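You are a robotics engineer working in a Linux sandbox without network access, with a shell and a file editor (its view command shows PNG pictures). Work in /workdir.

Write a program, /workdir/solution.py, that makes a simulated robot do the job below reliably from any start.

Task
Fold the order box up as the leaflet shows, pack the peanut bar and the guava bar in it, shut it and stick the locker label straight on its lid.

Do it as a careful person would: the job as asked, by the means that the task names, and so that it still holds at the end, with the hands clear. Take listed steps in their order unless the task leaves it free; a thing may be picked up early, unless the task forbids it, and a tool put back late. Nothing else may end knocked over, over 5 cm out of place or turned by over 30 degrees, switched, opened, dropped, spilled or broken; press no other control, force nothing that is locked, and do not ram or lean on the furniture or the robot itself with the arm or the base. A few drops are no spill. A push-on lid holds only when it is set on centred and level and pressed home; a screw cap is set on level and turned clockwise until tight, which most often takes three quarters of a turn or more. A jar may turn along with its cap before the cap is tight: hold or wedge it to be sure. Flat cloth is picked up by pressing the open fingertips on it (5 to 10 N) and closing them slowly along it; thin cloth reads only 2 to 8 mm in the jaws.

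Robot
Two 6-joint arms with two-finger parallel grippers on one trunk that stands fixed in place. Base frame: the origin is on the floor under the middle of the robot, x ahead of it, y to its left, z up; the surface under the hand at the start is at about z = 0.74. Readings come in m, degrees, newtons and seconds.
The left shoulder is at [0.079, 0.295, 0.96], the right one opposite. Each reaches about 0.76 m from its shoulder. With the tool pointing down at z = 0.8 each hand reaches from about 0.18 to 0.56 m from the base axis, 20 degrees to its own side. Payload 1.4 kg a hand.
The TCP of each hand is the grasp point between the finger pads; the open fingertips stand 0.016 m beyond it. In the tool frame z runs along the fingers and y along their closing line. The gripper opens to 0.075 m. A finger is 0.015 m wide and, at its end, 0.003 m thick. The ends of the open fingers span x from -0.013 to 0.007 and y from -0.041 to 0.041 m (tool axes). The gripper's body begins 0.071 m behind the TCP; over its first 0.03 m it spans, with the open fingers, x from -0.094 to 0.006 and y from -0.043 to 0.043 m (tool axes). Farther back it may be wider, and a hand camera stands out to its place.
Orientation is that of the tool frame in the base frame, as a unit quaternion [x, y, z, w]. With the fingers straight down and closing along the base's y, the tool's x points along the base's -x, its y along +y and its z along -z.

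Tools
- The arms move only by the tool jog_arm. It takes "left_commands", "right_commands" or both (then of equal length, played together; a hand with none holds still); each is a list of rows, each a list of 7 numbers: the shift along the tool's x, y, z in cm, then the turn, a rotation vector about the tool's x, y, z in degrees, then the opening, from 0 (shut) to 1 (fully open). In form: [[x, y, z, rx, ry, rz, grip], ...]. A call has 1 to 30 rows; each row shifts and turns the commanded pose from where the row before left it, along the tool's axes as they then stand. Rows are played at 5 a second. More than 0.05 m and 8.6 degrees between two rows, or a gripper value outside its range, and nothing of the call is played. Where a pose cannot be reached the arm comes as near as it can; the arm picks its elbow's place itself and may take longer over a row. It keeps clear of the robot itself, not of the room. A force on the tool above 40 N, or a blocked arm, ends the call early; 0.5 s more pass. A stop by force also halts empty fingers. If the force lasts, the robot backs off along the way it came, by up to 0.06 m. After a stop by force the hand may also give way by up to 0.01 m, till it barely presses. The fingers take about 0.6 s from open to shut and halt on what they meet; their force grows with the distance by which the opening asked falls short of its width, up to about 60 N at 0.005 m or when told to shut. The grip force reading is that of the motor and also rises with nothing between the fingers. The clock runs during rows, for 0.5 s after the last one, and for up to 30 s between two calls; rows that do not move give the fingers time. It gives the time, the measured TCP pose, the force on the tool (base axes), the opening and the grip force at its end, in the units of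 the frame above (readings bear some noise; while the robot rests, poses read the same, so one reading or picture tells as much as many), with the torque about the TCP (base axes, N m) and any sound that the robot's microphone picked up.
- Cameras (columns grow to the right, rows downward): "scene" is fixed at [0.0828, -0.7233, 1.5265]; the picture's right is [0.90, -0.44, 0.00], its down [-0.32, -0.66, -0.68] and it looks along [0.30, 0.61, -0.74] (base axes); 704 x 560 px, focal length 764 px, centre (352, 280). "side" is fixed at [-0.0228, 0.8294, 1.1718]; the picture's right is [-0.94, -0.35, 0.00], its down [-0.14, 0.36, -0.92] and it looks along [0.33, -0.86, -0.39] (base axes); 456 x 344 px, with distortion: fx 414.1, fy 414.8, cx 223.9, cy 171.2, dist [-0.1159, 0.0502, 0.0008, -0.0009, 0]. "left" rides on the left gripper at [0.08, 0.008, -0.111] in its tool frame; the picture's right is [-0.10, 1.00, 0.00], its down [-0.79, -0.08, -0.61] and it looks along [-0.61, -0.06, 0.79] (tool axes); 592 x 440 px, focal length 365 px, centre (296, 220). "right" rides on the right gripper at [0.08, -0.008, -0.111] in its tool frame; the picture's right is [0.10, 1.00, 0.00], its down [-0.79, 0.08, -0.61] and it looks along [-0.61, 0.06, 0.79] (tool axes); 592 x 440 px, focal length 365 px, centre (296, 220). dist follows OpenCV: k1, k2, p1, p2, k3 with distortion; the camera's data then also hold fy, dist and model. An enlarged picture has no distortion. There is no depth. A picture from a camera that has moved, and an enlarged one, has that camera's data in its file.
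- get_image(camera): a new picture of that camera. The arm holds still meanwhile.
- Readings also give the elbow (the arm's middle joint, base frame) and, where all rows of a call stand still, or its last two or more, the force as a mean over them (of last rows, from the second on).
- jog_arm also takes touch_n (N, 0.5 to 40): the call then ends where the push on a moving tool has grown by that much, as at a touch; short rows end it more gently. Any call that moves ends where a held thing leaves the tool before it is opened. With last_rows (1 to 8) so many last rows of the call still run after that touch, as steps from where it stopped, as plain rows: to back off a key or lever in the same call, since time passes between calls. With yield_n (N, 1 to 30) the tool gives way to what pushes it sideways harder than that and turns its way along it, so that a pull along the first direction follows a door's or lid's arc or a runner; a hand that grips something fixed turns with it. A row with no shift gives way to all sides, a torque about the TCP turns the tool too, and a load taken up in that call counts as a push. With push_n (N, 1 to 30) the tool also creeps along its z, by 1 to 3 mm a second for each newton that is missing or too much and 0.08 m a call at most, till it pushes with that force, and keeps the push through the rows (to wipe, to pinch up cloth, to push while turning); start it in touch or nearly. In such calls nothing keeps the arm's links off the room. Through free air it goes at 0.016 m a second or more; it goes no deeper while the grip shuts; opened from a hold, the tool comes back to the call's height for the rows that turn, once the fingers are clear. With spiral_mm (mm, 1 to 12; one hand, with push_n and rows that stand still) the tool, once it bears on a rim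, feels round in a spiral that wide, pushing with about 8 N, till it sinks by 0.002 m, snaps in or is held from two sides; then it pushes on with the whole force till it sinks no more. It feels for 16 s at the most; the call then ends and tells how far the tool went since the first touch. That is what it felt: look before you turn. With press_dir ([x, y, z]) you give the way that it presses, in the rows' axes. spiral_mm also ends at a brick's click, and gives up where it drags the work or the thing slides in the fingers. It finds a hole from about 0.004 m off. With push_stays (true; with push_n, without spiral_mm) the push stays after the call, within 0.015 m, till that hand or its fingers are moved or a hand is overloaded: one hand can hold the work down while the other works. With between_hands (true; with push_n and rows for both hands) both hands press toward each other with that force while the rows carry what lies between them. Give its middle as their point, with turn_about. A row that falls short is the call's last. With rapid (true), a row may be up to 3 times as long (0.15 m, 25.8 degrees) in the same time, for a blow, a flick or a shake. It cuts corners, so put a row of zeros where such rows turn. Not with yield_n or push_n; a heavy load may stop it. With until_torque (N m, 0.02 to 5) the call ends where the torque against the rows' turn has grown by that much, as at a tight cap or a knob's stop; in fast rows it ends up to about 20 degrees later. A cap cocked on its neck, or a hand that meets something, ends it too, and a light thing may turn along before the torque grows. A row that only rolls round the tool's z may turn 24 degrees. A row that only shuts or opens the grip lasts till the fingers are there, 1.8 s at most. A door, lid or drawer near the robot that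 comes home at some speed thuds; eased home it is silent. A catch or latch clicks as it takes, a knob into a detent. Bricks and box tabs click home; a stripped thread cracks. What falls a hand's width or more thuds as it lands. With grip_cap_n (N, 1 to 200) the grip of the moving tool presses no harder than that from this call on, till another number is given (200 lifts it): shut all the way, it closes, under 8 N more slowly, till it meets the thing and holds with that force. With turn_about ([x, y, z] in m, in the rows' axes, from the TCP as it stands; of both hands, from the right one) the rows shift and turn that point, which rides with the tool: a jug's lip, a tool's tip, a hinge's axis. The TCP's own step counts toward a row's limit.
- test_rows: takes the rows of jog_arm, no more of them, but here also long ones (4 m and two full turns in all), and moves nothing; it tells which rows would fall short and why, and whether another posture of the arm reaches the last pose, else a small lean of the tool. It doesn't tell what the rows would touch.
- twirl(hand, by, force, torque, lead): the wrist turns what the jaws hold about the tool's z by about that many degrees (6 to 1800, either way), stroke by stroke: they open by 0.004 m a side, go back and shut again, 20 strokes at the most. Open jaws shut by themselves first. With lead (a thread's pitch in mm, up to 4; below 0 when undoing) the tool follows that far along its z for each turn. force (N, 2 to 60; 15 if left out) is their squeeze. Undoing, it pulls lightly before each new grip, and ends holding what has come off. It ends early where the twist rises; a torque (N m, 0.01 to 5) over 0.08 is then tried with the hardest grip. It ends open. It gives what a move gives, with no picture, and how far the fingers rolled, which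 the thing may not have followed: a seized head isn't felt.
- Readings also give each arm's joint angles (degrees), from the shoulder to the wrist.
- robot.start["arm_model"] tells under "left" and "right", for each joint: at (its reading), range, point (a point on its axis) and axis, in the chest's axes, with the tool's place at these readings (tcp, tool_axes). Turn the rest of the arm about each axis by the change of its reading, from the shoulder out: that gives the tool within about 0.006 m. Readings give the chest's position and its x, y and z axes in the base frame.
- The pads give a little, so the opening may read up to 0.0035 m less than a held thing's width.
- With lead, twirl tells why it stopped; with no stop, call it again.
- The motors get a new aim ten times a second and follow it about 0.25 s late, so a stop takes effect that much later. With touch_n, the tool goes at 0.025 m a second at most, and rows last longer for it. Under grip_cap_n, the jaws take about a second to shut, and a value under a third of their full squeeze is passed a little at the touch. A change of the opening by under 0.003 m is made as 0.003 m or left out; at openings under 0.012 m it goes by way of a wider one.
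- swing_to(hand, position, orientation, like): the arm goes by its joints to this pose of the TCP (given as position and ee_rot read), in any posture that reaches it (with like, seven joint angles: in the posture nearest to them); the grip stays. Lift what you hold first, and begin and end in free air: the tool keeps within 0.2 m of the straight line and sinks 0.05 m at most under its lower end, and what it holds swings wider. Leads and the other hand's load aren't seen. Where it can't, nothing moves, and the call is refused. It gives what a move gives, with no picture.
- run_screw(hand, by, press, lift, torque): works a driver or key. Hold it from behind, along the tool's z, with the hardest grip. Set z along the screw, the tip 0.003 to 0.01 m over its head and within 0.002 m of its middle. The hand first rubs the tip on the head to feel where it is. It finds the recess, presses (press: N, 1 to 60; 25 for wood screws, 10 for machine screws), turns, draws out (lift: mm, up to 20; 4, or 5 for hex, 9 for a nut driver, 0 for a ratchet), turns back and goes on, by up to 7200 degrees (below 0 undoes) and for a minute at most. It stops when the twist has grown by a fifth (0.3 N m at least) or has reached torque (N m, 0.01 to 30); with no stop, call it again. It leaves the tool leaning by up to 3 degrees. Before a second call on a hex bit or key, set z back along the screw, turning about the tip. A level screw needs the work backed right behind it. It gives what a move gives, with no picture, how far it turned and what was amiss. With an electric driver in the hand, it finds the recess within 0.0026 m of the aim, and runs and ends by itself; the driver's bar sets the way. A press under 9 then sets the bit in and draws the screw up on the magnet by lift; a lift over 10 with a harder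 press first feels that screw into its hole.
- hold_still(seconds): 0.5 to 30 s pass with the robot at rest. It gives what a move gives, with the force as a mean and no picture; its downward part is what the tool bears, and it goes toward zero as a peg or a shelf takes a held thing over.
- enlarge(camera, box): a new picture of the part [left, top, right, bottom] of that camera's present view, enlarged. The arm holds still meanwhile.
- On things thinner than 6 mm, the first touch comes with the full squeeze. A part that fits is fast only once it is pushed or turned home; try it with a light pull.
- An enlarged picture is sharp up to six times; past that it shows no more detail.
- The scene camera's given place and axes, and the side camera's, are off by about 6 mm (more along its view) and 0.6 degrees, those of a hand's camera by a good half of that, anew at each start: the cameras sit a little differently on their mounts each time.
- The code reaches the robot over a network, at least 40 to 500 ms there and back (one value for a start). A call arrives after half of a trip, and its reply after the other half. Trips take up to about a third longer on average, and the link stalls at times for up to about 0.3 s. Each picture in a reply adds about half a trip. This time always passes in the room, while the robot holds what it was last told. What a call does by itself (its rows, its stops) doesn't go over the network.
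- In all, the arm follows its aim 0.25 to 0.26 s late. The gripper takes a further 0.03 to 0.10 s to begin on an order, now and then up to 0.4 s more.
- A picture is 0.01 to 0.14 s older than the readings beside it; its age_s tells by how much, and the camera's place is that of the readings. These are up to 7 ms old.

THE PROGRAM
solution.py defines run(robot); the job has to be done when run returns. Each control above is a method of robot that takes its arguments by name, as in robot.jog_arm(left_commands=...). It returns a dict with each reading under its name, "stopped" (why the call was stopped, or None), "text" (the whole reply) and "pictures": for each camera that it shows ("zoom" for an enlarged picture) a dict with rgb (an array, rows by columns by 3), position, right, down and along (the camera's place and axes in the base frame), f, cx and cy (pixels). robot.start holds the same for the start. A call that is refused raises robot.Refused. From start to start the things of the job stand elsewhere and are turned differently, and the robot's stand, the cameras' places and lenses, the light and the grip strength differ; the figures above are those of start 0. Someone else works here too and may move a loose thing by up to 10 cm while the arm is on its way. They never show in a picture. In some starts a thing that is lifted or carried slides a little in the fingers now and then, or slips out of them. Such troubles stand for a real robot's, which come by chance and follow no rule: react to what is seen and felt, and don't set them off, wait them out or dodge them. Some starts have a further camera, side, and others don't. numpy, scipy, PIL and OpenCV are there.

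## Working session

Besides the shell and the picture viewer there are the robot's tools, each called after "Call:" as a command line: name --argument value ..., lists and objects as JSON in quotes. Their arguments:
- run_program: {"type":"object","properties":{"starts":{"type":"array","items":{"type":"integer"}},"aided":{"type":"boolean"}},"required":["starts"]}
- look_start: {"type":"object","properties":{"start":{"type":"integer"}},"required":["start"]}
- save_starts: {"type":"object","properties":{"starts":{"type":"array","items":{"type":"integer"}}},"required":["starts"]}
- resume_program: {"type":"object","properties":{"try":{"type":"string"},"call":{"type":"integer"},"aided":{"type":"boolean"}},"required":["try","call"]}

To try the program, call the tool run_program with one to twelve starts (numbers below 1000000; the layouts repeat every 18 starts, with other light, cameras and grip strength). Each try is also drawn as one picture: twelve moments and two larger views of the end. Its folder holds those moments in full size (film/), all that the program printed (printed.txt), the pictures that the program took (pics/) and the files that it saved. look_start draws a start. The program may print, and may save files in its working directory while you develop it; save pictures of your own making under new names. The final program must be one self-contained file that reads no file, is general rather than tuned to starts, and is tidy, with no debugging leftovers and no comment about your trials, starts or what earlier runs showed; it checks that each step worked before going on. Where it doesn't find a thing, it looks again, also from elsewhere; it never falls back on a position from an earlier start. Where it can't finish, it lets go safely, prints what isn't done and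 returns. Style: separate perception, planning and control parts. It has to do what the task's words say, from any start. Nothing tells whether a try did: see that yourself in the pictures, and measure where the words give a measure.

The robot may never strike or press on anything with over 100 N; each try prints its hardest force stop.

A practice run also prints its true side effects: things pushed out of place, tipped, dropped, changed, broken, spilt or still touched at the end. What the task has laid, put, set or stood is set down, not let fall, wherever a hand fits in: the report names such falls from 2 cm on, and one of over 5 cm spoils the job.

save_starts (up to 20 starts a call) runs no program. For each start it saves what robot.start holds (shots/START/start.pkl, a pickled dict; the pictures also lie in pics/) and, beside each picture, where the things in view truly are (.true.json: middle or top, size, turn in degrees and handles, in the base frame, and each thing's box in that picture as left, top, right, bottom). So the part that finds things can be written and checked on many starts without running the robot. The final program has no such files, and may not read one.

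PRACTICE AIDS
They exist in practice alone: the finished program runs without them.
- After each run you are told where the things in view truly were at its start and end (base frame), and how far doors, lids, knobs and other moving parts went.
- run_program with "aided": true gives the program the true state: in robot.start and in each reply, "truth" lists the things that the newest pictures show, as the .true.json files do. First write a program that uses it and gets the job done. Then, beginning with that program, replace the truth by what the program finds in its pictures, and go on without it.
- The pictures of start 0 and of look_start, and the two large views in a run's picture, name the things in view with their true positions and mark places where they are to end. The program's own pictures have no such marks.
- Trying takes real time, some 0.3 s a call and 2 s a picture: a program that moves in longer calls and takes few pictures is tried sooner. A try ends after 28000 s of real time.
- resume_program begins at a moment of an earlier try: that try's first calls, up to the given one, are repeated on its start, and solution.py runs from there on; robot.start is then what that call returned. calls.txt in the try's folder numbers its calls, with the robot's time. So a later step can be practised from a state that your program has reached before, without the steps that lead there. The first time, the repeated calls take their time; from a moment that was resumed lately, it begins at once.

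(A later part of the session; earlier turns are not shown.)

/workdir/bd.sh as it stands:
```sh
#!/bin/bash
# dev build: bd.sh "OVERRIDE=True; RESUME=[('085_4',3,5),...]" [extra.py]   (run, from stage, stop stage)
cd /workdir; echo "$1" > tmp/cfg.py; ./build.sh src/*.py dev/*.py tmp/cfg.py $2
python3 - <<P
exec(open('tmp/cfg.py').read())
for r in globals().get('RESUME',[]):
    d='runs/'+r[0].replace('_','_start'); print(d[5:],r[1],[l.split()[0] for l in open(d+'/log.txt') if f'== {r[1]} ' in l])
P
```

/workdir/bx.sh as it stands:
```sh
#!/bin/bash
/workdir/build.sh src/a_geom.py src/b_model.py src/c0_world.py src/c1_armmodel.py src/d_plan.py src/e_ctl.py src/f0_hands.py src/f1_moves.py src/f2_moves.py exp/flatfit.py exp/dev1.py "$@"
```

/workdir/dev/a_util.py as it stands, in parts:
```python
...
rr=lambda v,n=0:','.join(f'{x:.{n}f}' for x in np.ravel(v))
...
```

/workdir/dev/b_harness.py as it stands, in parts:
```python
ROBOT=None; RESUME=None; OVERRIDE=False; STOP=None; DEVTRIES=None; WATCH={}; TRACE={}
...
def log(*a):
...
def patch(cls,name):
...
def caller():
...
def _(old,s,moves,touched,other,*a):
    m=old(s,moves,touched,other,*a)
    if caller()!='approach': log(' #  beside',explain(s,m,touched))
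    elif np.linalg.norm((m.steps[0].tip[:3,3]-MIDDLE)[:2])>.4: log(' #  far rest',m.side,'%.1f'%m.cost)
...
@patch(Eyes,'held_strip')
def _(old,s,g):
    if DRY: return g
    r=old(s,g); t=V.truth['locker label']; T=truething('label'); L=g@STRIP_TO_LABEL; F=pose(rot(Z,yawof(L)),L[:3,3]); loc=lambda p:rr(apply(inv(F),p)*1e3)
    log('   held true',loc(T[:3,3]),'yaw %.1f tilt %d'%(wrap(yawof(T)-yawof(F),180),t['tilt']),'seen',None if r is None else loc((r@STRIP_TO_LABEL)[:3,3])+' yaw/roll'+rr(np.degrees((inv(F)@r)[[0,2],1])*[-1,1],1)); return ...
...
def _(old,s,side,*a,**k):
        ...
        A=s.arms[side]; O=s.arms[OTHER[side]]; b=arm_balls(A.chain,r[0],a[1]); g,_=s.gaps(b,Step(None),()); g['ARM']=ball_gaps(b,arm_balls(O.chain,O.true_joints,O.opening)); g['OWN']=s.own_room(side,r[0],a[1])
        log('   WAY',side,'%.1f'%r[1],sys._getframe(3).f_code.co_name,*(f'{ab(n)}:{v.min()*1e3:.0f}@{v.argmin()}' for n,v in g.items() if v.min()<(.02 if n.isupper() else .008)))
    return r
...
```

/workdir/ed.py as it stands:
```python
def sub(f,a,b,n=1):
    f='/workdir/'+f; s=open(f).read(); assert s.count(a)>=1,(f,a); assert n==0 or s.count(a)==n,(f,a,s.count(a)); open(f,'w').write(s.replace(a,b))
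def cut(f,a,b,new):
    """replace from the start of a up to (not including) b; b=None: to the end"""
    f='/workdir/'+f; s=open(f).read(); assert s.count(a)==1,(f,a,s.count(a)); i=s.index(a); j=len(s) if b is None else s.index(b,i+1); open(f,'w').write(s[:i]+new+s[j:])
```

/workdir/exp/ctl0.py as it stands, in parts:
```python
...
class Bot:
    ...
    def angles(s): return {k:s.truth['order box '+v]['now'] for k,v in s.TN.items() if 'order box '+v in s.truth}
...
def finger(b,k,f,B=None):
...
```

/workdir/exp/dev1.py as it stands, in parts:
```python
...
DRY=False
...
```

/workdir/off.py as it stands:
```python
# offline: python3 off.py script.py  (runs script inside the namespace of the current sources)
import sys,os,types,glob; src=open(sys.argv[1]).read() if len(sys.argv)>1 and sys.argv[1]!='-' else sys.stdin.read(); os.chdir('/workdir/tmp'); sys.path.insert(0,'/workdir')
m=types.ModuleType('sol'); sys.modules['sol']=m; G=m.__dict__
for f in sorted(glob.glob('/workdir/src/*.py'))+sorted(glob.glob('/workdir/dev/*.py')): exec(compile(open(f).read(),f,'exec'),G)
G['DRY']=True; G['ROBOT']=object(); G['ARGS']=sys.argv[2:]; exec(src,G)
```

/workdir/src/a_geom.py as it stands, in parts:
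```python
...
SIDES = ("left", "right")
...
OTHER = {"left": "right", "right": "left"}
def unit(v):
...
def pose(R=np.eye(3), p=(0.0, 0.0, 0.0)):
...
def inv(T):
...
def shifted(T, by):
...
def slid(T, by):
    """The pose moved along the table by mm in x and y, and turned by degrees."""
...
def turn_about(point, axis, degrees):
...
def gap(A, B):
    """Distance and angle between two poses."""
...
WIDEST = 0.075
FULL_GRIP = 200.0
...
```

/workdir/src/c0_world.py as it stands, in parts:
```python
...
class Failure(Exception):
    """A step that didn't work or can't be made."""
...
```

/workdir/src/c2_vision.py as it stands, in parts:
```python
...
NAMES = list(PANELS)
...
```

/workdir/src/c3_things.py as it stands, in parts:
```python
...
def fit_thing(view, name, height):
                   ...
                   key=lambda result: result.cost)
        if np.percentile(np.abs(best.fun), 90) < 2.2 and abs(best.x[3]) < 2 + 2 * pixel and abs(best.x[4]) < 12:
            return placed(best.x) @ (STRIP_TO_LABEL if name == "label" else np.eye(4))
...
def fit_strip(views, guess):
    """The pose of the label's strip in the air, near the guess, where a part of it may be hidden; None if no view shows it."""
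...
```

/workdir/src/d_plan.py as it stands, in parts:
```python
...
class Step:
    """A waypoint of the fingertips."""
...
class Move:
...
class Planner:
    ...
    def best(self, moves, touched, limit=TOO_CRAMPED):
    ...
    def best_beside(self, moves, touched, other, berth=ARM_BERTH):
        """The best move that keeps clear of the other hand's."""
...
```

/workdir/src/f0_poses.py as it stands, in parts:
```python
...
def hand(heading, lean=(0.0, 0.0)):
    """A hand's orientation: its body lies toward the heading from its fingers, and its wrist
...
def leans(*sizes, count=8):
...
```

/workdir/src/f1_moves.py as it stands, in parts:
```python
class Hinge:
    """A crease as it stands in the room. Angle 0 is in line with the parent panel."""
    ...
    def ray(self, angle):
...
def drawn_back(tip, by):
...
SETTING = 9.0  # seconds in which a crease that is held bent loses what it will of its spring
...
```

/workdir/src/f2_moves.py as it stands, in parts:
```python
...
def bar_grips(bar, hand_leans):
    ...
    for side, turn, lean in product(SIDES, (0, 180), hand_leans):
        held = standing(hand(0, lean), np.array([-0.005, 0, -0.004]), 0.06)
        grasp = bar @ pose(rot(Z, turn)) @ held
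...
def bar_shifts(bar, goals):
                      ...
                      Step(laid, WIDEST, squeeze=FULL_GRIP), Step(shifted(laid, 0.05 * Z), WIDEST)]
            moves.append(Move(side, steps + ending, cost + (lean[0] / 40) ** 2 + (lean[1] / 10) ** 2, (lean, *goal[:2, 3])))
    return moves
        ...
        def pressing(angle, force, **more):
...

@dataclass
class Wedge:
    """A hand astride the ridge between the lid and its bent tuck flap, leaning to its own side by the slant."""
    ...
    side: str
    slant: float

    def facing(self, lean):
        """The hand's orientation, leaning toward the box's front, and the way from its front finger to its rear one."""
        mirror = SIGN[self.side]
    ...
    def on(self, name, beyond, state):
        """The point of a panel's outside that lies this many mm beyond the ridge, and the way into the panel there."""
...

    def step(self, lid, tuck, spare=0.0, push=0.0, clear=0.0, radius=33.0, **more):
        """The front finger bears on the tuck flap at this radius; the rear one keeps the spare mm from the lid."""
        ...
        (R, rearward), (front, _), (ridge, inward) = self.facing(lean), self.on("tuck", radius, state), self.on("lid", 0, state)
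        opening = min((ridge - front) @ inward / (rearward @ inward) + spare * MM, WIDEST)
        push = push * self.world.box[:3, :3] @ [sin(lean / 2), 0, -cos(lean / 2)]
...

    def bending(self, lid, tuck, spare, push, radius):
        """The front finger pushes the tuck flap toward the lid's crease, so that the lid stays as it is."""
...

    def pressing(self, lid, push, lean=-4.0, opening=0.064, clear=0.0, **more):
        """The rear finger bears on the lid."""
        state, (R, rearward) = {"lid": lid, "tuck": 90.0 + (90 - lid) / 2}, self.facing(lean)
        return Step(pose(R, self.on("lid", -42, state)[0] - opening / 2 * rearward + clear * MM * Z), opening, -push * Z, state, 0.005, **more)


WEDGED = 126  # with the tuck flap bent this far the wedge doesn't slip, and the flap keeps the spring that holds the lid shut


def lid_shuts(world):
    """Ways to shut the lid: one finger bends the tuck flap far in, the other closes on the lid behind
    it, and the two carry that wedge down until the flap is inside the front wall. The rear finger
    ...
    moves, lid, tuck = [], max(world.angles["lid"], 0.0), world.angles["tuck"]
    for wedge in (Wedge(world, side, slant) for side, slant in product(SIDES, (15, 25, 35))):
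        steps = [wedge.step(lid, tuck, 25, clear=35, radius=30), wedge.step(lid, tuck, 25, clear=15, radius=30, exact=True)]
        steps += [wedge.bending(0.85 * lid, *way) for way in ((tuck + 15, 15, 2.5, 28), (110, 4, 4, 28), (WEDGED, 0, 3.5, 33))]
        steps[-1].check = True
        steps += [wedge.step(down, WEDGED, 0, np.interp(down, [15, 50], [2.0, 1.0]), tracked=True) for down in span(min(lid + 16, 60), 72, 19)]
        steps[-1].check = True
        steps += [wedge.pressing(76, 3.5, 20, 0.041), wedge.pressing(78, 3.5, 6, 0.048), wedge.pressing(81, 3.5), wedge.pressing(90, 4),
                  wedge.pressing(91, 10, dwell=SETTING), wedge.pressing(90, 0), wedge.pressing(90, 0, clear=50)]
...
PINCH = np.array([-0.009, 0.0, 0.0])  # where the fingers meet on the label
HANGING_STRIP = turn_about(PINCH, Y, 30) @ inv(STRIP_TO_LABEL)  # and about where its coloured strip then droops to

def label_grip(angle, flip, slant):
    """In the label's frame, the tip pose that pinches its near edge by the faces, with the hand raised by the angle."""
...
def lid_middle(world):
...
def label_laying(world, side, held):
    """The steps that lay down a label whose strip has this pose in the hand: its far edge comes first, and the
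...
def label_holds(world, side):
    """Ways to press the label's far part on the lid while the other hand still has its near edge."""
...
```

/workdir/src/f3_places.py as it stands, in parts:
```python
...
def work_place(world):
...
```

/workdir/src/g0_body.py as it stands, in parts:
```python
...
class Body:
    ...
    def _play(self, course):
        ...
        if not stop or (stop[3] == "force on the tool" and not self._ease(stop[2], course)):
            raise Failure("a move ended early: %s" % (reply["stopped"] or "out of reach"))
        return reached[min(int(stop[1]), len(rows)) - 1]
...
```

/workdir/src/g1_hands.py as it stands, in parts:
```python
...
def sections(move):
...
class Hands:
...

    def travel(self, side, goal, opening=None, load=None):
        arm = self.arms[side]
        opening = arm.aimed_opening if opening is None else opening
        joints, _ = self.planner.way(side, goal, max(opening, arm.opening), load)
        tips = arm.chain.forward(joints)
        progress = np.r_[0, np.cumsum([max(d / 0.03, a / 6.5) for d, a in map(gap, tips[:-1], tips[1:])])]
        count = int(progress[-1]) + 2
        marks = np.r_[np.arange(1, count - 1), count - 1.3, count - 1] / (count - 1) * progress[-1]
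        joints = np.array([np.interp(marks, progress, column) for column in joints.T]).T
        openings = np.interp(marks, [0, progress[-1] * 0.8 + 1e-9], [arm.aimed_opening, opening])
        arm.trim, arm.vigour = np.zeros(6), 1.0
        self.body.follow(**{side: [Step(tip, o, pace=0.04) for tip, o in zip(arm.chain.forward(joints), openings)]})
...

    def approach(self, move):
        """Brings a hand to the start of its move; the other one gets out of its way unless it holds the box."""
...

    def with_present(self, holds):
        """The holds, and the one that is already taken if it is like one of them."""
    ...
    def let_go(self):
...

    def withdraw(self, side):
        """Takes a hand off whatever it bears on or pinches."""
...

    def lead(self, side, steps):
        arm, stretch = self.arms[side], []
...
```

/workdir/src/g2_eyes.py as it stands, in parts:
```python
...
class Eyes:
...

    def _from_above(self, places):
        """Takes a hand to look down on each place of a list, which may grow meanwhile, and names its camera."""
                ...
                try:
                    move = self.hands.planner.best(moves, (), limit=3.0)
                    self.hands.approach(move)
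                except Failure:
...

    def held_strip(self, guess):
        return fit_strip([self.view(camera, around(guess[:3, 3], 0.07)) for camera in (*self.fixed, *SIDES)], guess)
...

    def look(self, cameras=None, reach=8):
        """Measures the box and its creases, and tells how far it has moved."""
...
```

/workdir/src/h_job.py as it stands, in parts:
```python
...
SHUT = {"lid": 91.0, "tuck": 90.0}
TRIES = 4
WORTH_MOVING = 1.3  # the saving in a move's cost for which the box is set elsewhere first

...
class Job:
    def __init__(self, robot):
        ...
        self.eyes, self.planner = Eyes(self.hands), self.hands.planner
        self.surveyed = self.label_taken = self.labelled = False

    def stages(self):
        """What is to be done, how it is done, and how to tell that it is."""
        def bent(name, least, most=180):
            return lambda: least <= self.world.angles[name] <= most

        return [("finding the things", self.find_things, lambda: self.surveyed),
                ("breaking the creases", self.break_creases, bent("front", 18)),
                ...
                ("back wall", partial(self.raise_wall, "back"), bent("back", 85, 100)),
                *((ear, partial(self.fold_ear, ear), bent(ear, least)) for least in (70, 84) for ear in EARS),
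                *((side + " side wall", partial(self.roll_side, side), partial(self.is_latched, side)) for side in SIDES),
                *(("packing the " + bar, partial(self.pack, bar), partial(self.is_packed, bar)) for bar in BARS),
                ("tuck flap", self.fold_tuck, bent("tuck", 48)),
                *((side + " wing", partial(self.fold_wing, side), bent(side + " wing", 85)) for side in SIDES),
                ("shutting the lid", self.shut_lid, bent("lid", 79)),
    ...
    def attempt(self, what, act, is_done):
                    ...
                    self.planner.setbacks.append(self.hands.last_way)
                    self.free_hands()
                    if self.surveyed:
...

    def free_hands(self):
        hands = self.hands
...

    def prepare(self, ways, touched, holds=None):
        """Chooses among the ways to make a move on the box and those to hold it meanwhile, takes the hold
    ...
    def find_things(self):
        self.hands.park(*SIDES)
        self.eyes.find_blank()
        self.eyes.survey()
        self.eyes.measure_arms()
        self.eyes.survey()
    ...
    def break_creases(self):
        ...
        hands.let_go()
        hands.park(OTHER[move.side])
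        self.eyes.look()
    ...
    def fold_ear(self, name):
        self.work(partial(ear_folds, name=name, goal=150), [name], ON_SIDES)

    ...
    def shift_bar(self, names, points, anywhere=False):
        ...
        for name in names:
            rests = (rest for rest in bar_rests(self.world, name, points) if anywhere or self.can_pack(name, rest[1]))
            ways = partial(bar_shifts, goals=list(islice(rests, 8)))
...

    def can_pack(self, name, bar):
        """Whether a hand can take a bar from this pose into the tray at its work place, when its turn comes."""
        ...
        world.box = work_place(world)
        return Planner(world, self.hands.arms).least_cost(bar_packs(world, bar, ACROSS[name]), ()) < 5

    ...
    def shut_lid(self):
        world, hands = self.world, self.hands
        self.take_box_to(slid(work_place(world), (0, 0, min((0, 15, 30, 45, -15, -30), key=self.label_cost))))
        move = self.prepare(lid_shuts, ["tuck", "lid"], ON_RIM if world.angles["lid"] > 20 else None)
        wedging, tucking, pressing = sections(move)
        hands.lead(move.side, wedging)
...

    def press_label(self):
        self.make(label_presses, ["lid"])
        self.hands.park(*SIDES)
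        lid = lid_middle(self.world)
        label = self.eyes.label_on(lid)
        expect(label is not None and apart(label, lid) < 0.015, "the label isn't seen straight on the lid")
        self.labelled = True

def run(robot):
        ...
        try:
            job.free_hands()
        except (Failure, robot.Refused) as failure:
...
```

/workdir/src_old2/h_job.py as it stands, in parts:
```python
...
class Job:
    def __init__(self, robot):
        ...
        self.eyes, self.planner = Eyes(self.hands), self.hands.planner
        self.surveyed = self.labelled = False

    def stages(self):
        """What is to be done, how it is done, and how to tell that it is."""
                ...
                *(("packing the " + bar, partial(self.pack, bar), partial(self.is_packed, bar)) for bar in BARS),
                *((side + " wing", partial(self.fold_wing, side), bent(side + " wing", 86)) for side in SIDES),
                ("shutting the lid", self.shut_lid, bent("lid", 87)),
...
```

```bash
cd /workdir && sed -n '200,240p' dev/b_harness.py | cut -c1-240; cat tr.sh dryall.sh
```

```text
def stages_loop(job):
    global TRIES
    st=job.stages()
    while V.stage<len(st) and V.stage!=STOP:
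        what,act,done=st[V.stage]
        if not DRY: L,V.looks=V.looks,[]; Pk(open(f'ck_{V.stage}.pkl','wb')).dump((job,V)); V.looks=L
        log(f'== {V.stage} {what}'+('' if DRY else f' (real {time.time()-T0:.0f} cpu {time.process_time():.0f})'))
        job.attempt(what,logged(act),done); V.stage+=1
def final():
    for c in JOB.eyes.fixed: JOB.eyes.view(c,around(JOB.world.box[:3,3]+.04*Z,.12))
    B,A=trueangles(JOB.world); L=V.truth['locker label']
    return 'label '+rr(apply(inv(B),L['centre'])*1e3)+' yaw %.0f tilt %d'%(wrap(L['yaw']+90-yawof(B),180),L['tilt'])+''.join(f' {ab(n)}={A[n]:.0f}' for n in A if abs(A[n]-90)>2.5 and n!='bottom')
def refresh(j):
    b=j.hands.body; b.robot=D(); b.robot.start={'pictures':j.eyes.first}; j.hands.rests={s:j.hands._rests(s) for s in SIDES}; b.robot=ROBOT; j.__dict__.setdefault('label_taken',False); j.hands.__dict__.setdefault('last_way',(None,None)); j.
def run(robot):
    global ROBOT,JOB,V,T0,STOP; ROBOT=robot; dev_init(); T0=time.time()
    try:
        if RESUME:
            C=[(Uk(open('/workdir/runs/%s/ck_%d.pkl'%(r[0].replace('_','_start'),r[1]),'rb')).load(),r) for r in RESUME]
            (JOB,V),r=min(C,key=lambda c:abs(c[0][1].t-robot.start['t'])+100*sum(np.abs((a.reading@TIP_TO_TCP)[:3,3]-robot.start.get(s+'_position',0)).sum() for s,a in c[0][0].hands.arms.items())); refresh(JOB); log('resumed',r,robot.start[
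            if len(r)>2: STOP=r[2]
        else: note(robot.start); JOB=Job(robot)
        globals().get('main',stages_loop)(JOB); log('DONE' if STOP is None else 'STOPPED')
    except Exception as e: log('EXC',repr(e),[(f.name,f.lineno) for f in traceback.extract_tb(e.__traceback__) if f.name not in('f','_','<lambda>')][2:])
    if V.stage>19 and SHUT and V.G is not None: log('FINAL',final())
    log(f'end real {time.time()-T0:.0f} cpu {time.process_time():.0f} pics {len(V.pics)}'); pickle.dump(dict(looks=V.looks,pics=V.pics,places=V.places),open('looks.pkl','wb'))
def dry(S,show=True,edge=None):
    global JOB,expect,ROBOT; dev_init(); OUT.clear(); ROBOT=R=D(); R.start=pickle.load(open(f'/workdir/shots/{S}/start.pkl','rb')); R.Refused=KeyError
    job=JOB=Job(R); w=job.world; V.truth={k:dict(v,n=0) for k,v in start_truth(S).items()}; w.box=truebox(w)[0]
    w.bars={n:truething(n) for n in BARS}; w.label=truething('label'); w.table_edge,w.leaflet=pickle.load(open('/workdir/tmp/lay.pkl','rb'))[S]
    job.surveyed=True; V.stage=1; expect=lambda c,o:None; job.hands.park(*SIDES)
    try: stages_loop(job)
    except Failure as e: log('EXC',e)
    log('t=%.0f calls %d'%(V.t,V.n))
    if show: print('\n'.join(OUT))
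./bd.sh "TRIES=3; TRACE={4:'lbe back',5:'lfe front',12:'lo lt li',13:'ro rt ri',16:'tuck lid',17:'lw lid',18:'rw lid',19:'lid tuck'}; $1"
cd /workdir; export MALLOC_MMAP_THRESHOLD_=1000000000 MALLOC_TRIM_THRESHOLD_=1000000000 OMP_NUM_THREADS=1 OPENBLAS_NUM_THREADS=1; (python3 off.py tmp/dryall.py ${1:-0 1 2 3 4 5 6 7 8} > tmp/d1.txt &  python3 off.py tmp/dryall.py ${2:-9 10 11 12 13 14 15 16 17} > tmp/d2.txt; wait); cat tmp/d1.txt tmp/d2.txt
```

```bash
cd /workdir && grep -E '^1 (7[0-9]|9[0-6]) ' runs/103_start72/trace.txt | cut -c1-100; grep -E '^1 (5[5-9]|7[6-9]|80) ' runs/103_start87/trace.txt | cut -c1-100; grep -B3 -A6 "left the tool" runs/103_start80/log.txt | cut -c1-150
```

```text
1 72 r8 |L 140,217,24 e-1,-0,-1 p0,0,0 f0,0,0 F0,1,3 o75
1 73 r6 |L 142,216,0 e1,-0,0 p0,0,0 f0,0,-0 F1,1,3 o75
1 74 r4 |L 142,216,-1 e1,-1,-1 p0,0,0 f-0,-0,1 F1,1,2 o50
1 75 r2 |L 143,215,16 e2,-1,1 p0,0,0 f-0,0,-0 F0,0,-5 o50
1 79 r1 |L 186,288,17 e1,1,-1 p0,0,0 f-0,-0,0 F-8,-1,2 o0
1 90 r8 |L 140,216,24 e-1,-2,-1 p0,0,0 f0,0,-0 F1,1,3 o74
1 91 r2 |L 142,216,24 e0,-1,-1 p0,0,0 f0,-0,0 F2,-1,0 o74
1 92 r6 |L 142,216,0 e0,-1,0 p0,0,0 f0,0,-0 F0,-2,3 o74
1 93 r4 |L 142,216,-1 e0,-1,-1 p0,0,0 f0,-0,0 F0,-1,3 o50
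1 94 r2 |L 143,216,16 e1,-1,1 p0,0,0 f0,0,-1 F-1,-0,-4 o50
1 96 r6 |L 219,303,-1 e-3,0,-4 p0,0,0 f0,-0,2 F-4,-1,3 o50
1 55 r9 |L 157,251,30 e1,-1,-2 p0,0,0 f1,-0,0 F-13,1,0 o75
1 56 r5 |L 162,246,8 e0,-1,0 p0,0,0 f1,-0,-1 F-13,-0,2 o75
1 57 r4 |L 169,248,9 e7,-0,1 p0,0,0 f-0,-0,0 F8,1,3 o52
1 58 r3 |L 163,246,29 e1,-1,6 p0,0,0 f2,-0,-2 F13,2,-3 o52
1 77 r8 |L 147,266,34 e-1,-0,0 p0,0,0 f0,-0,-0 F-15,0,1 o72
1 78 r5 |L 155,262,11 e-1,-0,1 p0,0,0 f0,-0,-0 F-15,1,2 o72
1 79 r4 |L 163,263,16 e7,-1,6 p0,0,0 f0,-0,-1 F-4,0,1 o0
1 80 r3 |L 160,262,33 e4,-1,8 p0,0,0 f0,-0,-2 F1,1,-4 o0
457 779s   >> stopped in row 12 (right hand): the force on the tool passed its limit at 40 N (the readings are from after th
459 780s    regain left -1,-7,-15 
460 781s    regain right 1,-1,2 
461 782s   >> stopped in row 3 (left hand): the held thing left the tool; the commanded pose is now the measured one
463 784s    regain left -1,-6,-15 
464 785s    regain right -1,-1,2 
469 792s   >> heard: click, click
483 809s    look 0.90 box 383,41,-0.1 lbe=106? lo=90 lt=82 li=98
483 809s  # top_presses L 10 c0.5 
487 816s    look 0.83 lbe=90 rbe=90?
```

```bash
cd /workdir && grep -n "class Failure" -A3 src/*.py; head -24 src/a_geom.py; python3 - <<'E'
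from ed import *
# --- body / hands
sub('src/g0_body.py','''            raise Failure("a move ended early: %s" % (reply["stopped"] or "out of reach"))''','''            raise Failure("a move " + reply["stopped"]) if reply["stopped"] else FellShort("a move fell short")''')
cut('src/g1_hands.py','    def travel(self','        joints, _ =','''    def travel(self, side, goal, opening=None, load=None):
        """Takes a hand through free air to the goal; where the robot cuts the way short, another one is taken from there."""
        for _ in range(2):
            with suppress(FellShort):
                return self._travel(side, goal, opening, load)
        self._travel(side, goal, opening, load)

    def _travel(self, side, goal, opening, load):
        arm = self.arms[side]
        opening = arm.aimed_opening if opening is None else opening
''')
cut('src/g1_hands.py','    def approach(self','    def with_present','''    def make_way(self, move):
        """Takes the other hand to a rest that is out of the way of this move."""
        self.rest(self.planner.best_beside(self.rests[OTHER[move.side]], (), move, 0.05))

    def approach(self, move):
        """Brings a hand to the start of its move; the other one makes way unless it holds the box."""
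        self.last_way = move.side, move.note
        if not self.holding:
            self.make_way(move)
        self.travel(move.side, move.steps[0].tip, move.steps[0].opening)

''')
cut('src/g1_hands.py','    def withdraw(self','    def lead(self','''    def is_resting(self, side):
        return any(map(self.is_at, self.rests[side]))

    def withdraw(self, side):
        """Takes a hand off whatever it bears on or pinches."""
        arm, other = self.arms[side], self.arms[OTHER[side]]
        if self.holding and self.holding.side == side:
            self.let_go()
        elif not self.is_resting(side):
            tip, opening = arm.tip, min(arm.opening + 0.015, WIDEST)
            steps = [Step(tip, arm.aimed_opening), Step(tip, opening, squeeze=FULL_GRIP)]
            moves = [Move(side, steps + [Step(shifted(drawn_back(tip, s * back), s * up * Z), opening) for s in (0.5, 1.0)], -back)
                     for back, up in ((0.06, 0.0), (0.05, 0.02), (0.025, 0.04), (0.0, 0.05), (0.02, 0.0), (0.0, 0.02))]
            move = self.planner.best_beside(moves, None, Move(other.side, [Step(other.tip, other.opening)]))
            if self.is_resting(other.side):
                self.make_way(move)
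            self.lead(side, move.steps)

    def free(self):
        """Takes both hands off the work, the holding one last, and to their rests."""
        for side in sorted(SIDES, key=lambda side: bool(self.holding) and self.holding.side == side):
            with suppress(Failure):
                self.withdraw(side)
        self.park(*SIDES)

''')
cut('src/h_job.py','    def free_hands(self','    def prepare','')
sub('src/h_job.py','self.free_hands()','self.hands.free()')
sub('src/h_job.py','job.free_hands()','job.hands.free()')
sub('src/h_job.py','hands.park(OTHER[move.side])','hands.make_way(move)',2)
# --- thresholds
cut('src/h_job.py','        def bent(name','        return [("finding','''        def bent(name, least, most=180, leeway=1):
            return lambda: least - leeway * len(self.planner.setbacks) <= self.world.angles[name] <= most

''')
sub('src/h_job.py','"""What is to be done, how it is done, and how to tell that it is."""','"""What is to be done, how it is done, and how to tell that it is. With each setback, a fold may lack a little more."""')
sub('src/h_job.py','bent(ear, least)) for least in (70, 84)','bent(ear, least, leeway=3)) for least in (70, 82)')
sub('src/h_job.py','bent("tuck", 48)','bent("tuck", 60, leeway=4)')
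sub('src/h_job.py','bent(side + " wing", 85))','bent(side + " wing", 86))')
sub('src/h_job.py','name=name, goal=150)','name=name, goal=158 if "back" in name else 150)')
# --- bars
sub('src/f2_moves.py','np.array([-0.005, 0, -0.004]), 0.06)','np.array([-0.005, 0, -0.009 if lean[1] else -0.004]), 0.06)')
sub('src/f2_moves.py','(lean[1] / 10) ** 2','(lean[1] / 8) ** 2')
sub('src/h_job.py','if anywhere or self.can_pack(name, rest[1]))','if anywhere or self.can_pack(name, rest[1], 3.5))')
sub('src/h_job.py','def can_pack(self, name, bar):','def can_pack(self, name, bar, limit=5.0):')
sub('src/h_job.py','ACROSS[name]), ()) < 5','ACROSS[name]), ()) < limit')
sub('src/c3_things.py','abs(best.x[4]) < 12:','abs(best.x[4]) < min(0.08 * pixel * view.f, 25):')
# --- lid
sub('src/f2_moves.py','''    slant: float

    def facing''','''    slant: float
    radius: float  # mm from the ridge to where the front finger bears on the flap

    def facing''')
cut('src/f2_moves.py','    def step(self, lid','        opening = min((ridge','''    def step(self, lid, tuck, spare=0.0, push=0.0, clear=0.0, **more):
        """The front finger bears on the tuck flap; the rear one keeps the spare mm from the lid."""
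        state, lean, radius = {"lid": lid, "tuck": tuck}, max(lid - 38, 0), self.radius - 4 * (tuck < WEDGED)
        (R, rearward), (front, _), (ridge, inward) = self.facing(lean), self.on("tuck", radius, state), self.on("lid", 0, state)
''')
cut('src/f2_moves.py','    def bending(self','    def pressing(self, lid','''    def bending(self, lid, tuck, spare, push):
        """The front finger pushes the tuck flap toward the lid's crease, so that the lid stays as it is."""
        return replace(self.step(lid, tuck, spare, tracked=True), push=-push * Hinge(self.world, "lid").ray(1.1 * lid + 8))

''')
sub('src/f2_moves.py','''WEDGED = 126  # with the tuck flap bent this far the wedge doesn't slip, and the flap keeps the spring that holds the lid shut


''','')
sub('src/f2_moves.py','''@dataclass
class Wedge''','''WEDGED = 126  # with the tuck flap bent this far the wedge doesn't slip, and the flap keeps the spring that holds the lid shut


@dataclass
class Wedge''')
cut('src/f2_moves.py','    for wedge in (Wedge(','        steps[-1].check = True','''    for wedge in (Wedge(world, side, slant, 33 + lid / 8) for side, slant in product(SIDES, (15, 25, 35))):
        steps = [wedge.step(lid, tuck, 25, clear=35), wedge.step(lid, tuck, 25, clear=15, exact=True)]
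        steps += [wedge.bending(1.1 * lid, *way) for way in ((tuck + 15, 15, 2.5), (110, 4, 4), (WEDGED, 0, 3.5))]
''')
cut('src/h_job.py','        wedging, tucking, pressing = sections(move)','    def press_label','''        (wedging, tucking, pressing), planned = sections(move), world.box

        def lead(steps):
            hands.lead(move.side, moved(steps, world.box @ inv(planned)))

        lead(wedging)
        if hands.holding:
            lead([replace(wedging[-1], push=-Z, tracked=False)])
            hands.let_go()
            hands.make_way(move)
        self.eyes.look(reach=15)
        expect(world.angles["tuck"] > 119 - 10 * len(self.planner.setbacks), "the tuck flap isn't bent far enough")
        for steps in (tucking, tucking[-1:], tucking[-1:]):
            if world.angles["lid"] < 66:
                lead(steps)
                self.eyes.look(reach=15)
        expect(world.angles["lid"] > 62, "the lid doesn't come down")
        lead(pressing)
        self.stand_back(12)

    def take_label(self):
        move, _ = self.reach_for("label", self.world.label, partial(label_takes, self.world), ["feeder", "lid"])
        self.hands.lead(move.side, sections(move)[0])
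        self.label_taken = move.side, inv(label_grip(*move.note)) @ HANGING_STRIP

    def bring_label(self, side, held):
        """Takes the label, whose strip is expected to have this pose in the hand, over the lid. Gives the move that lays it."""
        for _ in range(3):
            laying = label_laying(self.world, side, held)
            self.hands.travel(side, laying.steps[0].tip, 0.0, LABEL_BALLS)
            tip = self.hands.arms[side].tip
            seen = self.eyes.held_strip(tip @ held, laying)
            if seen is None:
                self.label_taken = None
                raise Failure("the label isn't in the fingers")
            held, turn = inv(tip) @ seen, gap(seen, tip @ held)[1]
            if turn < 7:
                break
        self.eyes.look()
        return label_laying(self.world, side, held)

    def lay_label(self):
        world, hands = self.world, self.hands
        world.angles, world.fast = {**world.angles, **SHUT}, set(NAMES)
        if not self.label_taken:
            self.take_label()
        laying = self.bring_label(*self.label_taken)
        hold = self.planner.best_beside(label_holds(world, OTHER[laying.side]), ["lid"], laying, 0.08)
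        down, out = sections(laying)
        hands.lead(laying.side, down)
        hands.travel(hold.side, hold.steps[0].tip, 0.0)
        hands.take_hold(hold)
        hands.lead(laying.side, out)
        hands.make_way(hold)
        hands.let_go()
        hands.park(hold.side, laying.side)
        self.eyes.look()

''')
sub('src/h_job.py','''        self.surveyed = self.label_taken = self.labelled = False
''','''        self.surveyed = self.labelled = False
        self.label_taken = None  # by which hand, and the pose of its strip there
''')
sub('src/h_job.py','''        self.hands.park(*SIDES)
        lid = lid_middle(self.world)
        label = self.eyes.label_on(lid)
''','''        lid = lid_middle(self.world)
        label = self.eyes.label_on(lid)
        self.hands.park(*SIDES)
''')
sub('src/f2_moves.py','turn_about(PINCH, Y, 30)','turn_about(PINCH, Y, 35)')
cut('src/g2_eyes.py','    def _from_above','                try:\n                    move = self.hands.planner.best(moves, (), limit','''    def _overviews(self, place, sides=SIDES, face=Z):
        """Ways to look down on a place: the more squarely on its face the better, with some chance among them."""
        moves = []
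        for side, heading, lean in product(sides, range(-120, 121, 30), leans(0, 20, 35, 50)):
            tip = pose(hand(heading, lean), place) @ pose(p=(0.03, 0, -0.19))
            slope = 1 - face @ unit((tip @ self.body.arms[side].model.mount)[:3, 3] - place)
            moves.append(Move(side, [Step(tip, WIDEST)], 2 * slope + np.hypot(*lean) / 80 + self.hands.planner.random.random() / 2))
        return moves

    def _from_above(self, places):
        """Takes a hand to look down on each place of a list, which may grow meanwhile, and names its camera."""
        for _ in range(14):
            if places:
''')
sub('src/g2_eyes.py','best(moves, (), limit=3.0)','best(self._overviews(places.pop(0)), (), limit=3.0)')
cut('src/g2_eyes.py','    def held_strip','    def look(self','''    def held_strip(self, guess, move):
        """The pose of the label's strip in the hand that is about to make this move, which the other hand
        comes to look at; None if it isn't there."""
        side = OTHER[move.side]
        for _ in range(3):
            overview = self.hands.planner.best_beside(self._overviews(guess[:3, 3], [side], guess[:3, 2]), (), move, 0.06)
            self.hands.travel(side, overview.steps[0].tip, WIDEST)
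            strip = fit_strip([self.view(camera, around(guess[:3, 3], 0.07)) for camera in (*self.fixed, *SIDES)], guess)
            if strip is not None:
                return strip
        return None

    def label_on(self, lid):
        """The pose of the label if it is seen on the lid, else None."""
        for camera in in_turn(self.fixed, SIDES, self._from_above([lid[:3, 3]] * 2)):
            label = self.spot(camera, "label", lid, lid[2, 3])
            if label is not None and gap(label, lid)[0] < 0.04:
                return label
        return None

''')
sub('dev/b_harness.py','''def _(old,s,g):
    if DRY: return g
    r=old(s,g); t=V''','''def _(old,s,g,m):
    if DRY:
        o=s.hands.planner.best_beside(s._overviews(g[:3,3],[OTHER[m.side]],g[:3,2]),(),m,.06); s.hands.travel(o.side,o.steps[0].tip,WIDEST); log('   view',rr(unit((o.steps[0].tip@s.body.arms[o.side].model.mount-g)[:3,3])@g[:3,:3],2)); return g
    r=old(s,g,m); t=V''')
sub('dev/b_harness.py',"if caller()!='approach'","if caller() not in('make_way','withdraw')")
sub('dev/b_harness.py',"sys._getframe(3).f_code.co_name,*(f","sys._getframe(4).f_code.co_name,*(f")
E
cat tmp/dryall.py
```

```text
src/c0_world.py:12:class Failure(Exception):
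src/c0_world.py-13-    """A step that didn't work or can't be made."""
src/c0_world.py-14-
src/c0_world.py-15-
import re
from copy import copy
from dataclasses import dataclass, field, replace
from functools import partial
from itertools import chain as in_turn, islice, product

import cv2
import numpy as np
from scipy.ndimage import map_coordinates
from scipy.optimize import least_squares
from scipy.spatial.transform import Rotation

# ----------------------------------------------------------------------------------------------
# Geometry: poses are 4 x 4 matrices, lengths in m, angles in degrees
# ----------------------------------------------------------------------------------------------

X, Y, Z = np.eye(3)
MM = 0.001
TABLE = 0.74
SIDES = ("left", "right")
SIGN = {"left": 1.0, "right": -1.0}
OTHER = {"left": "right", "right": "left"}


for S in map(int,ARGS):
    try: dry(S,False)
    except Exception as e: OUT.append('EXC '+repr(e)+str(traceback.extract_tb(e.__traceback__)[-1]))
    open(f'dry{S}.txt','w').write('\n'.join(OUT)); o=[]
    for l in OUT:
        c=re.search(r' c(\d+\.\d)',l)
        if (c and float(c[1])>4.5 or re.search('FAIL|WAY|why|EXC',l)) and l not in o: o.append(l)
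    print(f'S{S} shifts',sum('bar_shifts' in l for l in OUT),'boxto',sum('BOXTO' in l for l in OUT),'slides',sum('slide_blank L' in l for l in OUT),OUT[-1]+''.join('\n  '+l[:150] for l in o[:4]),flush=True)
```

```bash
cd /workdir && python3 - <<'E'
from ed import *
sub('src/a_geom.py','from copy import copy\n','from contextlib import suppress\nfrom copy import copy\n')
sub('src/c0_world.py','''can't be made."""
''','''can't be made."""


class FellShort(Failure):
    """A move that the robot cut short to keep clear of itself."""
''')
sub('src/f2_moves.py','''opening, -push * Z, state, 0.005, **more)
''','''opening, -push * Z, state, 0.005, **more)

    def home(self):
        """The steps that press the lid home and leave it."""
        return [self.pressing(81, 3.5), self.pressing(90, 4), self.pressing(91, 10, dwell=SETTING), self.pressing(90, 0), self.pressing(90, 0, clear=50)]
''')
cut('src/f2_moves.py','        steps += [wedge.pressing(76','PINCH = ','''        steps += [wedge.pressing(76, 3.5, 20, 0.041), wedge.pressing(78, 3.5, 6, 0.048), *wedge.home()]
        moves.append(Move(wedge.side, steps, abs(wedge.slant - 25) / 30, wedge.slant))
    return moves


def lid_presses(world):
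    """Ways to press home a lid whose tuck flap is already inside the front wall."""
    wedges, lid = [Wedge(world, side, 25, 33) for side in SIDES], world.angles["lid"]
    return [Move(wedge.side, [wedge.pressing(lid, 0, clear=30), wedge.pressing(lid, 0, clear=5), *wedge.home()]) for wedge in wedges]


''')
sub('src/h_job.py','''        self.take_box_to(slid(work_place(world), (0, 0, min((0, 15''','''        if world.angles["lid"] > TUCKED:
            return self.make(lid_presses, ["tuck", "lid"])
        self.take_box_to(slid(work_place(world), (0, 0, min((0, 15''')
sub('src/h_job.py','if world.angles["lid"] < 66:','if world.angles["lid"] < TUCKED + 3:')
sub('src/h_job.py','world.angles["lid"] > 62,','world.angles["lid"] > TUCKED,')
sub('src/h_job.py','TRIES = 4\n','TUCKED = 63  # the angle of the lid from which on its tuck flap stays inside the front wall\nTRIES = 4\n')
E
cat > dev/d_tests.py <<'E'
NOSIDE=None; SABOTAGE=None
def start_key(): return int(round(ROBOT.start['left_position'][0]*1e4)) if not hasattr(V,'key') else V.key
@patch(Eyes,'__init__')
def _(old,s,h):
    old(s,h); V.key=start_key()
    if NOSIDE and NOSIDE(V.key): s.fixed.pop('side',None); log('NOSIDE')
@patch(Hands,'lead')
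def _(old,s,side,steps):
    if SABOTAGE and V.stage==19 and SABOTAGE(V.key) and not s.planner.setbacks and any(x.dwell>5 for x in steps): raise Failure('SABOTAGE')
    return old(s,side,steps)
E
cat bd.sh; ./dryall.sh
```

```text
#!/bin/bash
# dev build: bd.sh "OVERRIDE=True; RESUME=[('085_4',3,5),...]" [extra.py]   (run, from stage, stop stage)
cd /workdir; echo "$1" > tmp/cfg.py; ./build.sh src/*.py dev/*.py tmp/cfg.py $2
python3 - <<P
exec(open('tmp/cfg.py').read())
for r in globals().get('RESUME',[]):
    d='runs/'+r[0].replace('_','_start'); print(d[5:],r[1],[l.split()[0] for l in open(d+'/log.txt') if f'== {r[1]} ' in l])
P
S0 shifts 2 boxto 3 slides 0 t=1047 calls 381
S1 shifts 2 boxto 2 slides 2 t=1053 calls 378
S2 shifts 2 boxto 2 slides 4 t=1079 calls 393
S3 shifts 0 boxto 3 slides 0 t=1012 calls 363
S4 shifts 1 boxto 1 slides 1 t=1005 calls 364
S5 shifts 1 boxto 1 slides 0 t=1005 calls 358
S6 shifts 1 boxto 2 slides 0 t=1019 calls 366
S7 shifts 2 boxto 2 slides 1 t=1050 calls 380
S8 shifts 1 boxto 1 slides 1 t=1006 calls 360
   # back_wall_folds R (90, 0) c5.3 leaflet:9@2 | hold L (10, 185, 1.5, 0) c0.3 
S9 shifts 1 boxto 2 slides 1 t=1023 calls 365
S10 shifts 2 boxto 5 slides 0 t=1103 calls 398
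S11 shifts 0 boxto 5 slides 1 t=1053 calls 382
S12 shifts 0 boxto 4 slides 1 t=1025 calls 373
S13 shifts 2 boxto 2 slides 2 t=1047 calls 383
S14 shifts 0 boxto 2 slides 2 t=1005 calls 361
S15 shifts 1 boxto 2 slides 0 t=1021 calls 366
S16 shifts 2 boxto 2 slides 2 t=1071 calls 386
S17 shifts 2 boxto 6 slides 1 t=1120 calls 411
   # bar_shifts L ((25, -12), 0.37999999999999995, 0.5150000000000002) c4.6  margin6
```

```bash
cd /workdir && grep -h "view " tmp/dry*.txt | tr '\n' ';'; echo; grep -h -A8 "== 20" tmp/dry3.txt | cut -c1-130; python3 - <<E
import pickle
for S in range(6): print(pickle.load(open(f'/workdir/shots/{S}/start.pkl','rb'))['left_position'])
E
grep -h "ear_folds" tmp/dry{3,8,11,12}.txt | cut -c1-120; grep -n "bar_shifts" tmp/dry15.txt tmp/dry17.txt | cut -c1-160
```

```text
   view -0.51,0.27,0.81;   view -0.57,0.27,0.77;   view -0.32,0.45,0.83;   view -0.32,0.45,0.83;   view -0.57,0.27,0.77;   view -0.57,0.27,0.77;   view -0.57,0.27,0.77;   view -0.57,0.27,0.77;   view -0.46,0.25,0.85;   view -0.57,0.27,0.77;   view -0.57,0.27,0.77;   view -0.32,0.45,0.83;   view -0.57,0.28,0.77;   view -0.57,0.27,0.77;   view -0.71,-0.56,0.43;   view -0.57,0.27,0.77;   view -0.57,0.27,0.77;   view -0.57,0.27,0.77;
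== 20 laying the label
 # label_takes R (40, 1, 0) c0.1 
 #  beside L None c0.6 
   view -0.32,0.45,0.83
 #  beside L (-30, 24, 25) c0.1 
== 21 pressing the label on
 # label_presses L 0 c0.0 
t=1012 calls 363
[0.3245, 0.2237, 0.9842]
[0.2179, 0.3302, 0.991]
[0.3496, 0.1848, 0.9535]
[0.3053, 0.2508, 1.0253]
[0.3017, 0.2563, 0.9892]
[0.3088, 0.2507, 0.9967]
 # ear_folds L (0, 8) c0.9  | hold R (0, -60, 1.5, 90) c0.3 
 # ear_folds L (0, 8) c0.8  | hold R (0, -60, 1.5, 90) c0.2 
 # ear_folds R (-15, 0) c1.2  | hold L (10, 190, 1.5, 0) c0.0 
 # ear_folds R (0, 0) c0.6  | hold L (10, 190, 1.5, 0) c0.0 
 # ear_folds L (0, 0) c0.9  | hold R (10, -190, 1.5, 0) c0.0 
 # ear_folds L (0, 0) c0.2  | hold R (0, -60, 1.5, 90) c0.2 
 # ear_folds R (0, 0) c1.0  | hold L (0, 100, 1.5, 90) c0.3 
 # ear_folds R (0, 0) c0.3  | hold L (0, 100, 1.5, 90) c0.2 
 # ear_folds L (0, 0) c1.7  | hold R (0, -60, 1.5, 90) c0.3 OWN:13@0
 # ear_folds L (0, 0) c0.2  | hold R (0, -60, 1.5, 90) c0.2 
 # ear_folds R (-15, 0) c1.0  | hold L (0, 100, 1.5, 90) c0.3 
 # ear_folds R (0, 0) c0.7  margin6 | hold L (0, 100, 1.5, 90) c0.2 
 # ear_folds L (0, 8) c0.9  | hold R (0, -60, 1.5, 90) c0.3 
 # ear_folds L (0, 0) c0.2  | hold R (0, -60, 1.5, 90) c0.2 
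 # ear_folds R (-15, 0) c1.6  | hold L (10, 190, 1.5, 0) c0.0 
 # ear_folds R (0, 0) c0.6  margin7 | hold L (0, 100, 1.5, 90) c0.2 
tmp/dry15.txt:2: # bar_shifts L ((-15, 12), 0.6019999999999999, 0.31500000000000006) c3.1 
tmp/dry17.txt:2: # bar_shifts L ((0, 0), 0.4399999999999999, 0.41500000000000015) c0.7 
tmp/dry17.txt:3: # bar_shifts L ((25, -12), 0.37999999999999995, 0.5150000000000002) c4.6  margin6
```

```bash
cd /workdir && ./tr.sh "NOSIDE=lambda k:k%2==0; SABOTAGE=lambda k:k%3==0"
```

```text
(no output)
```

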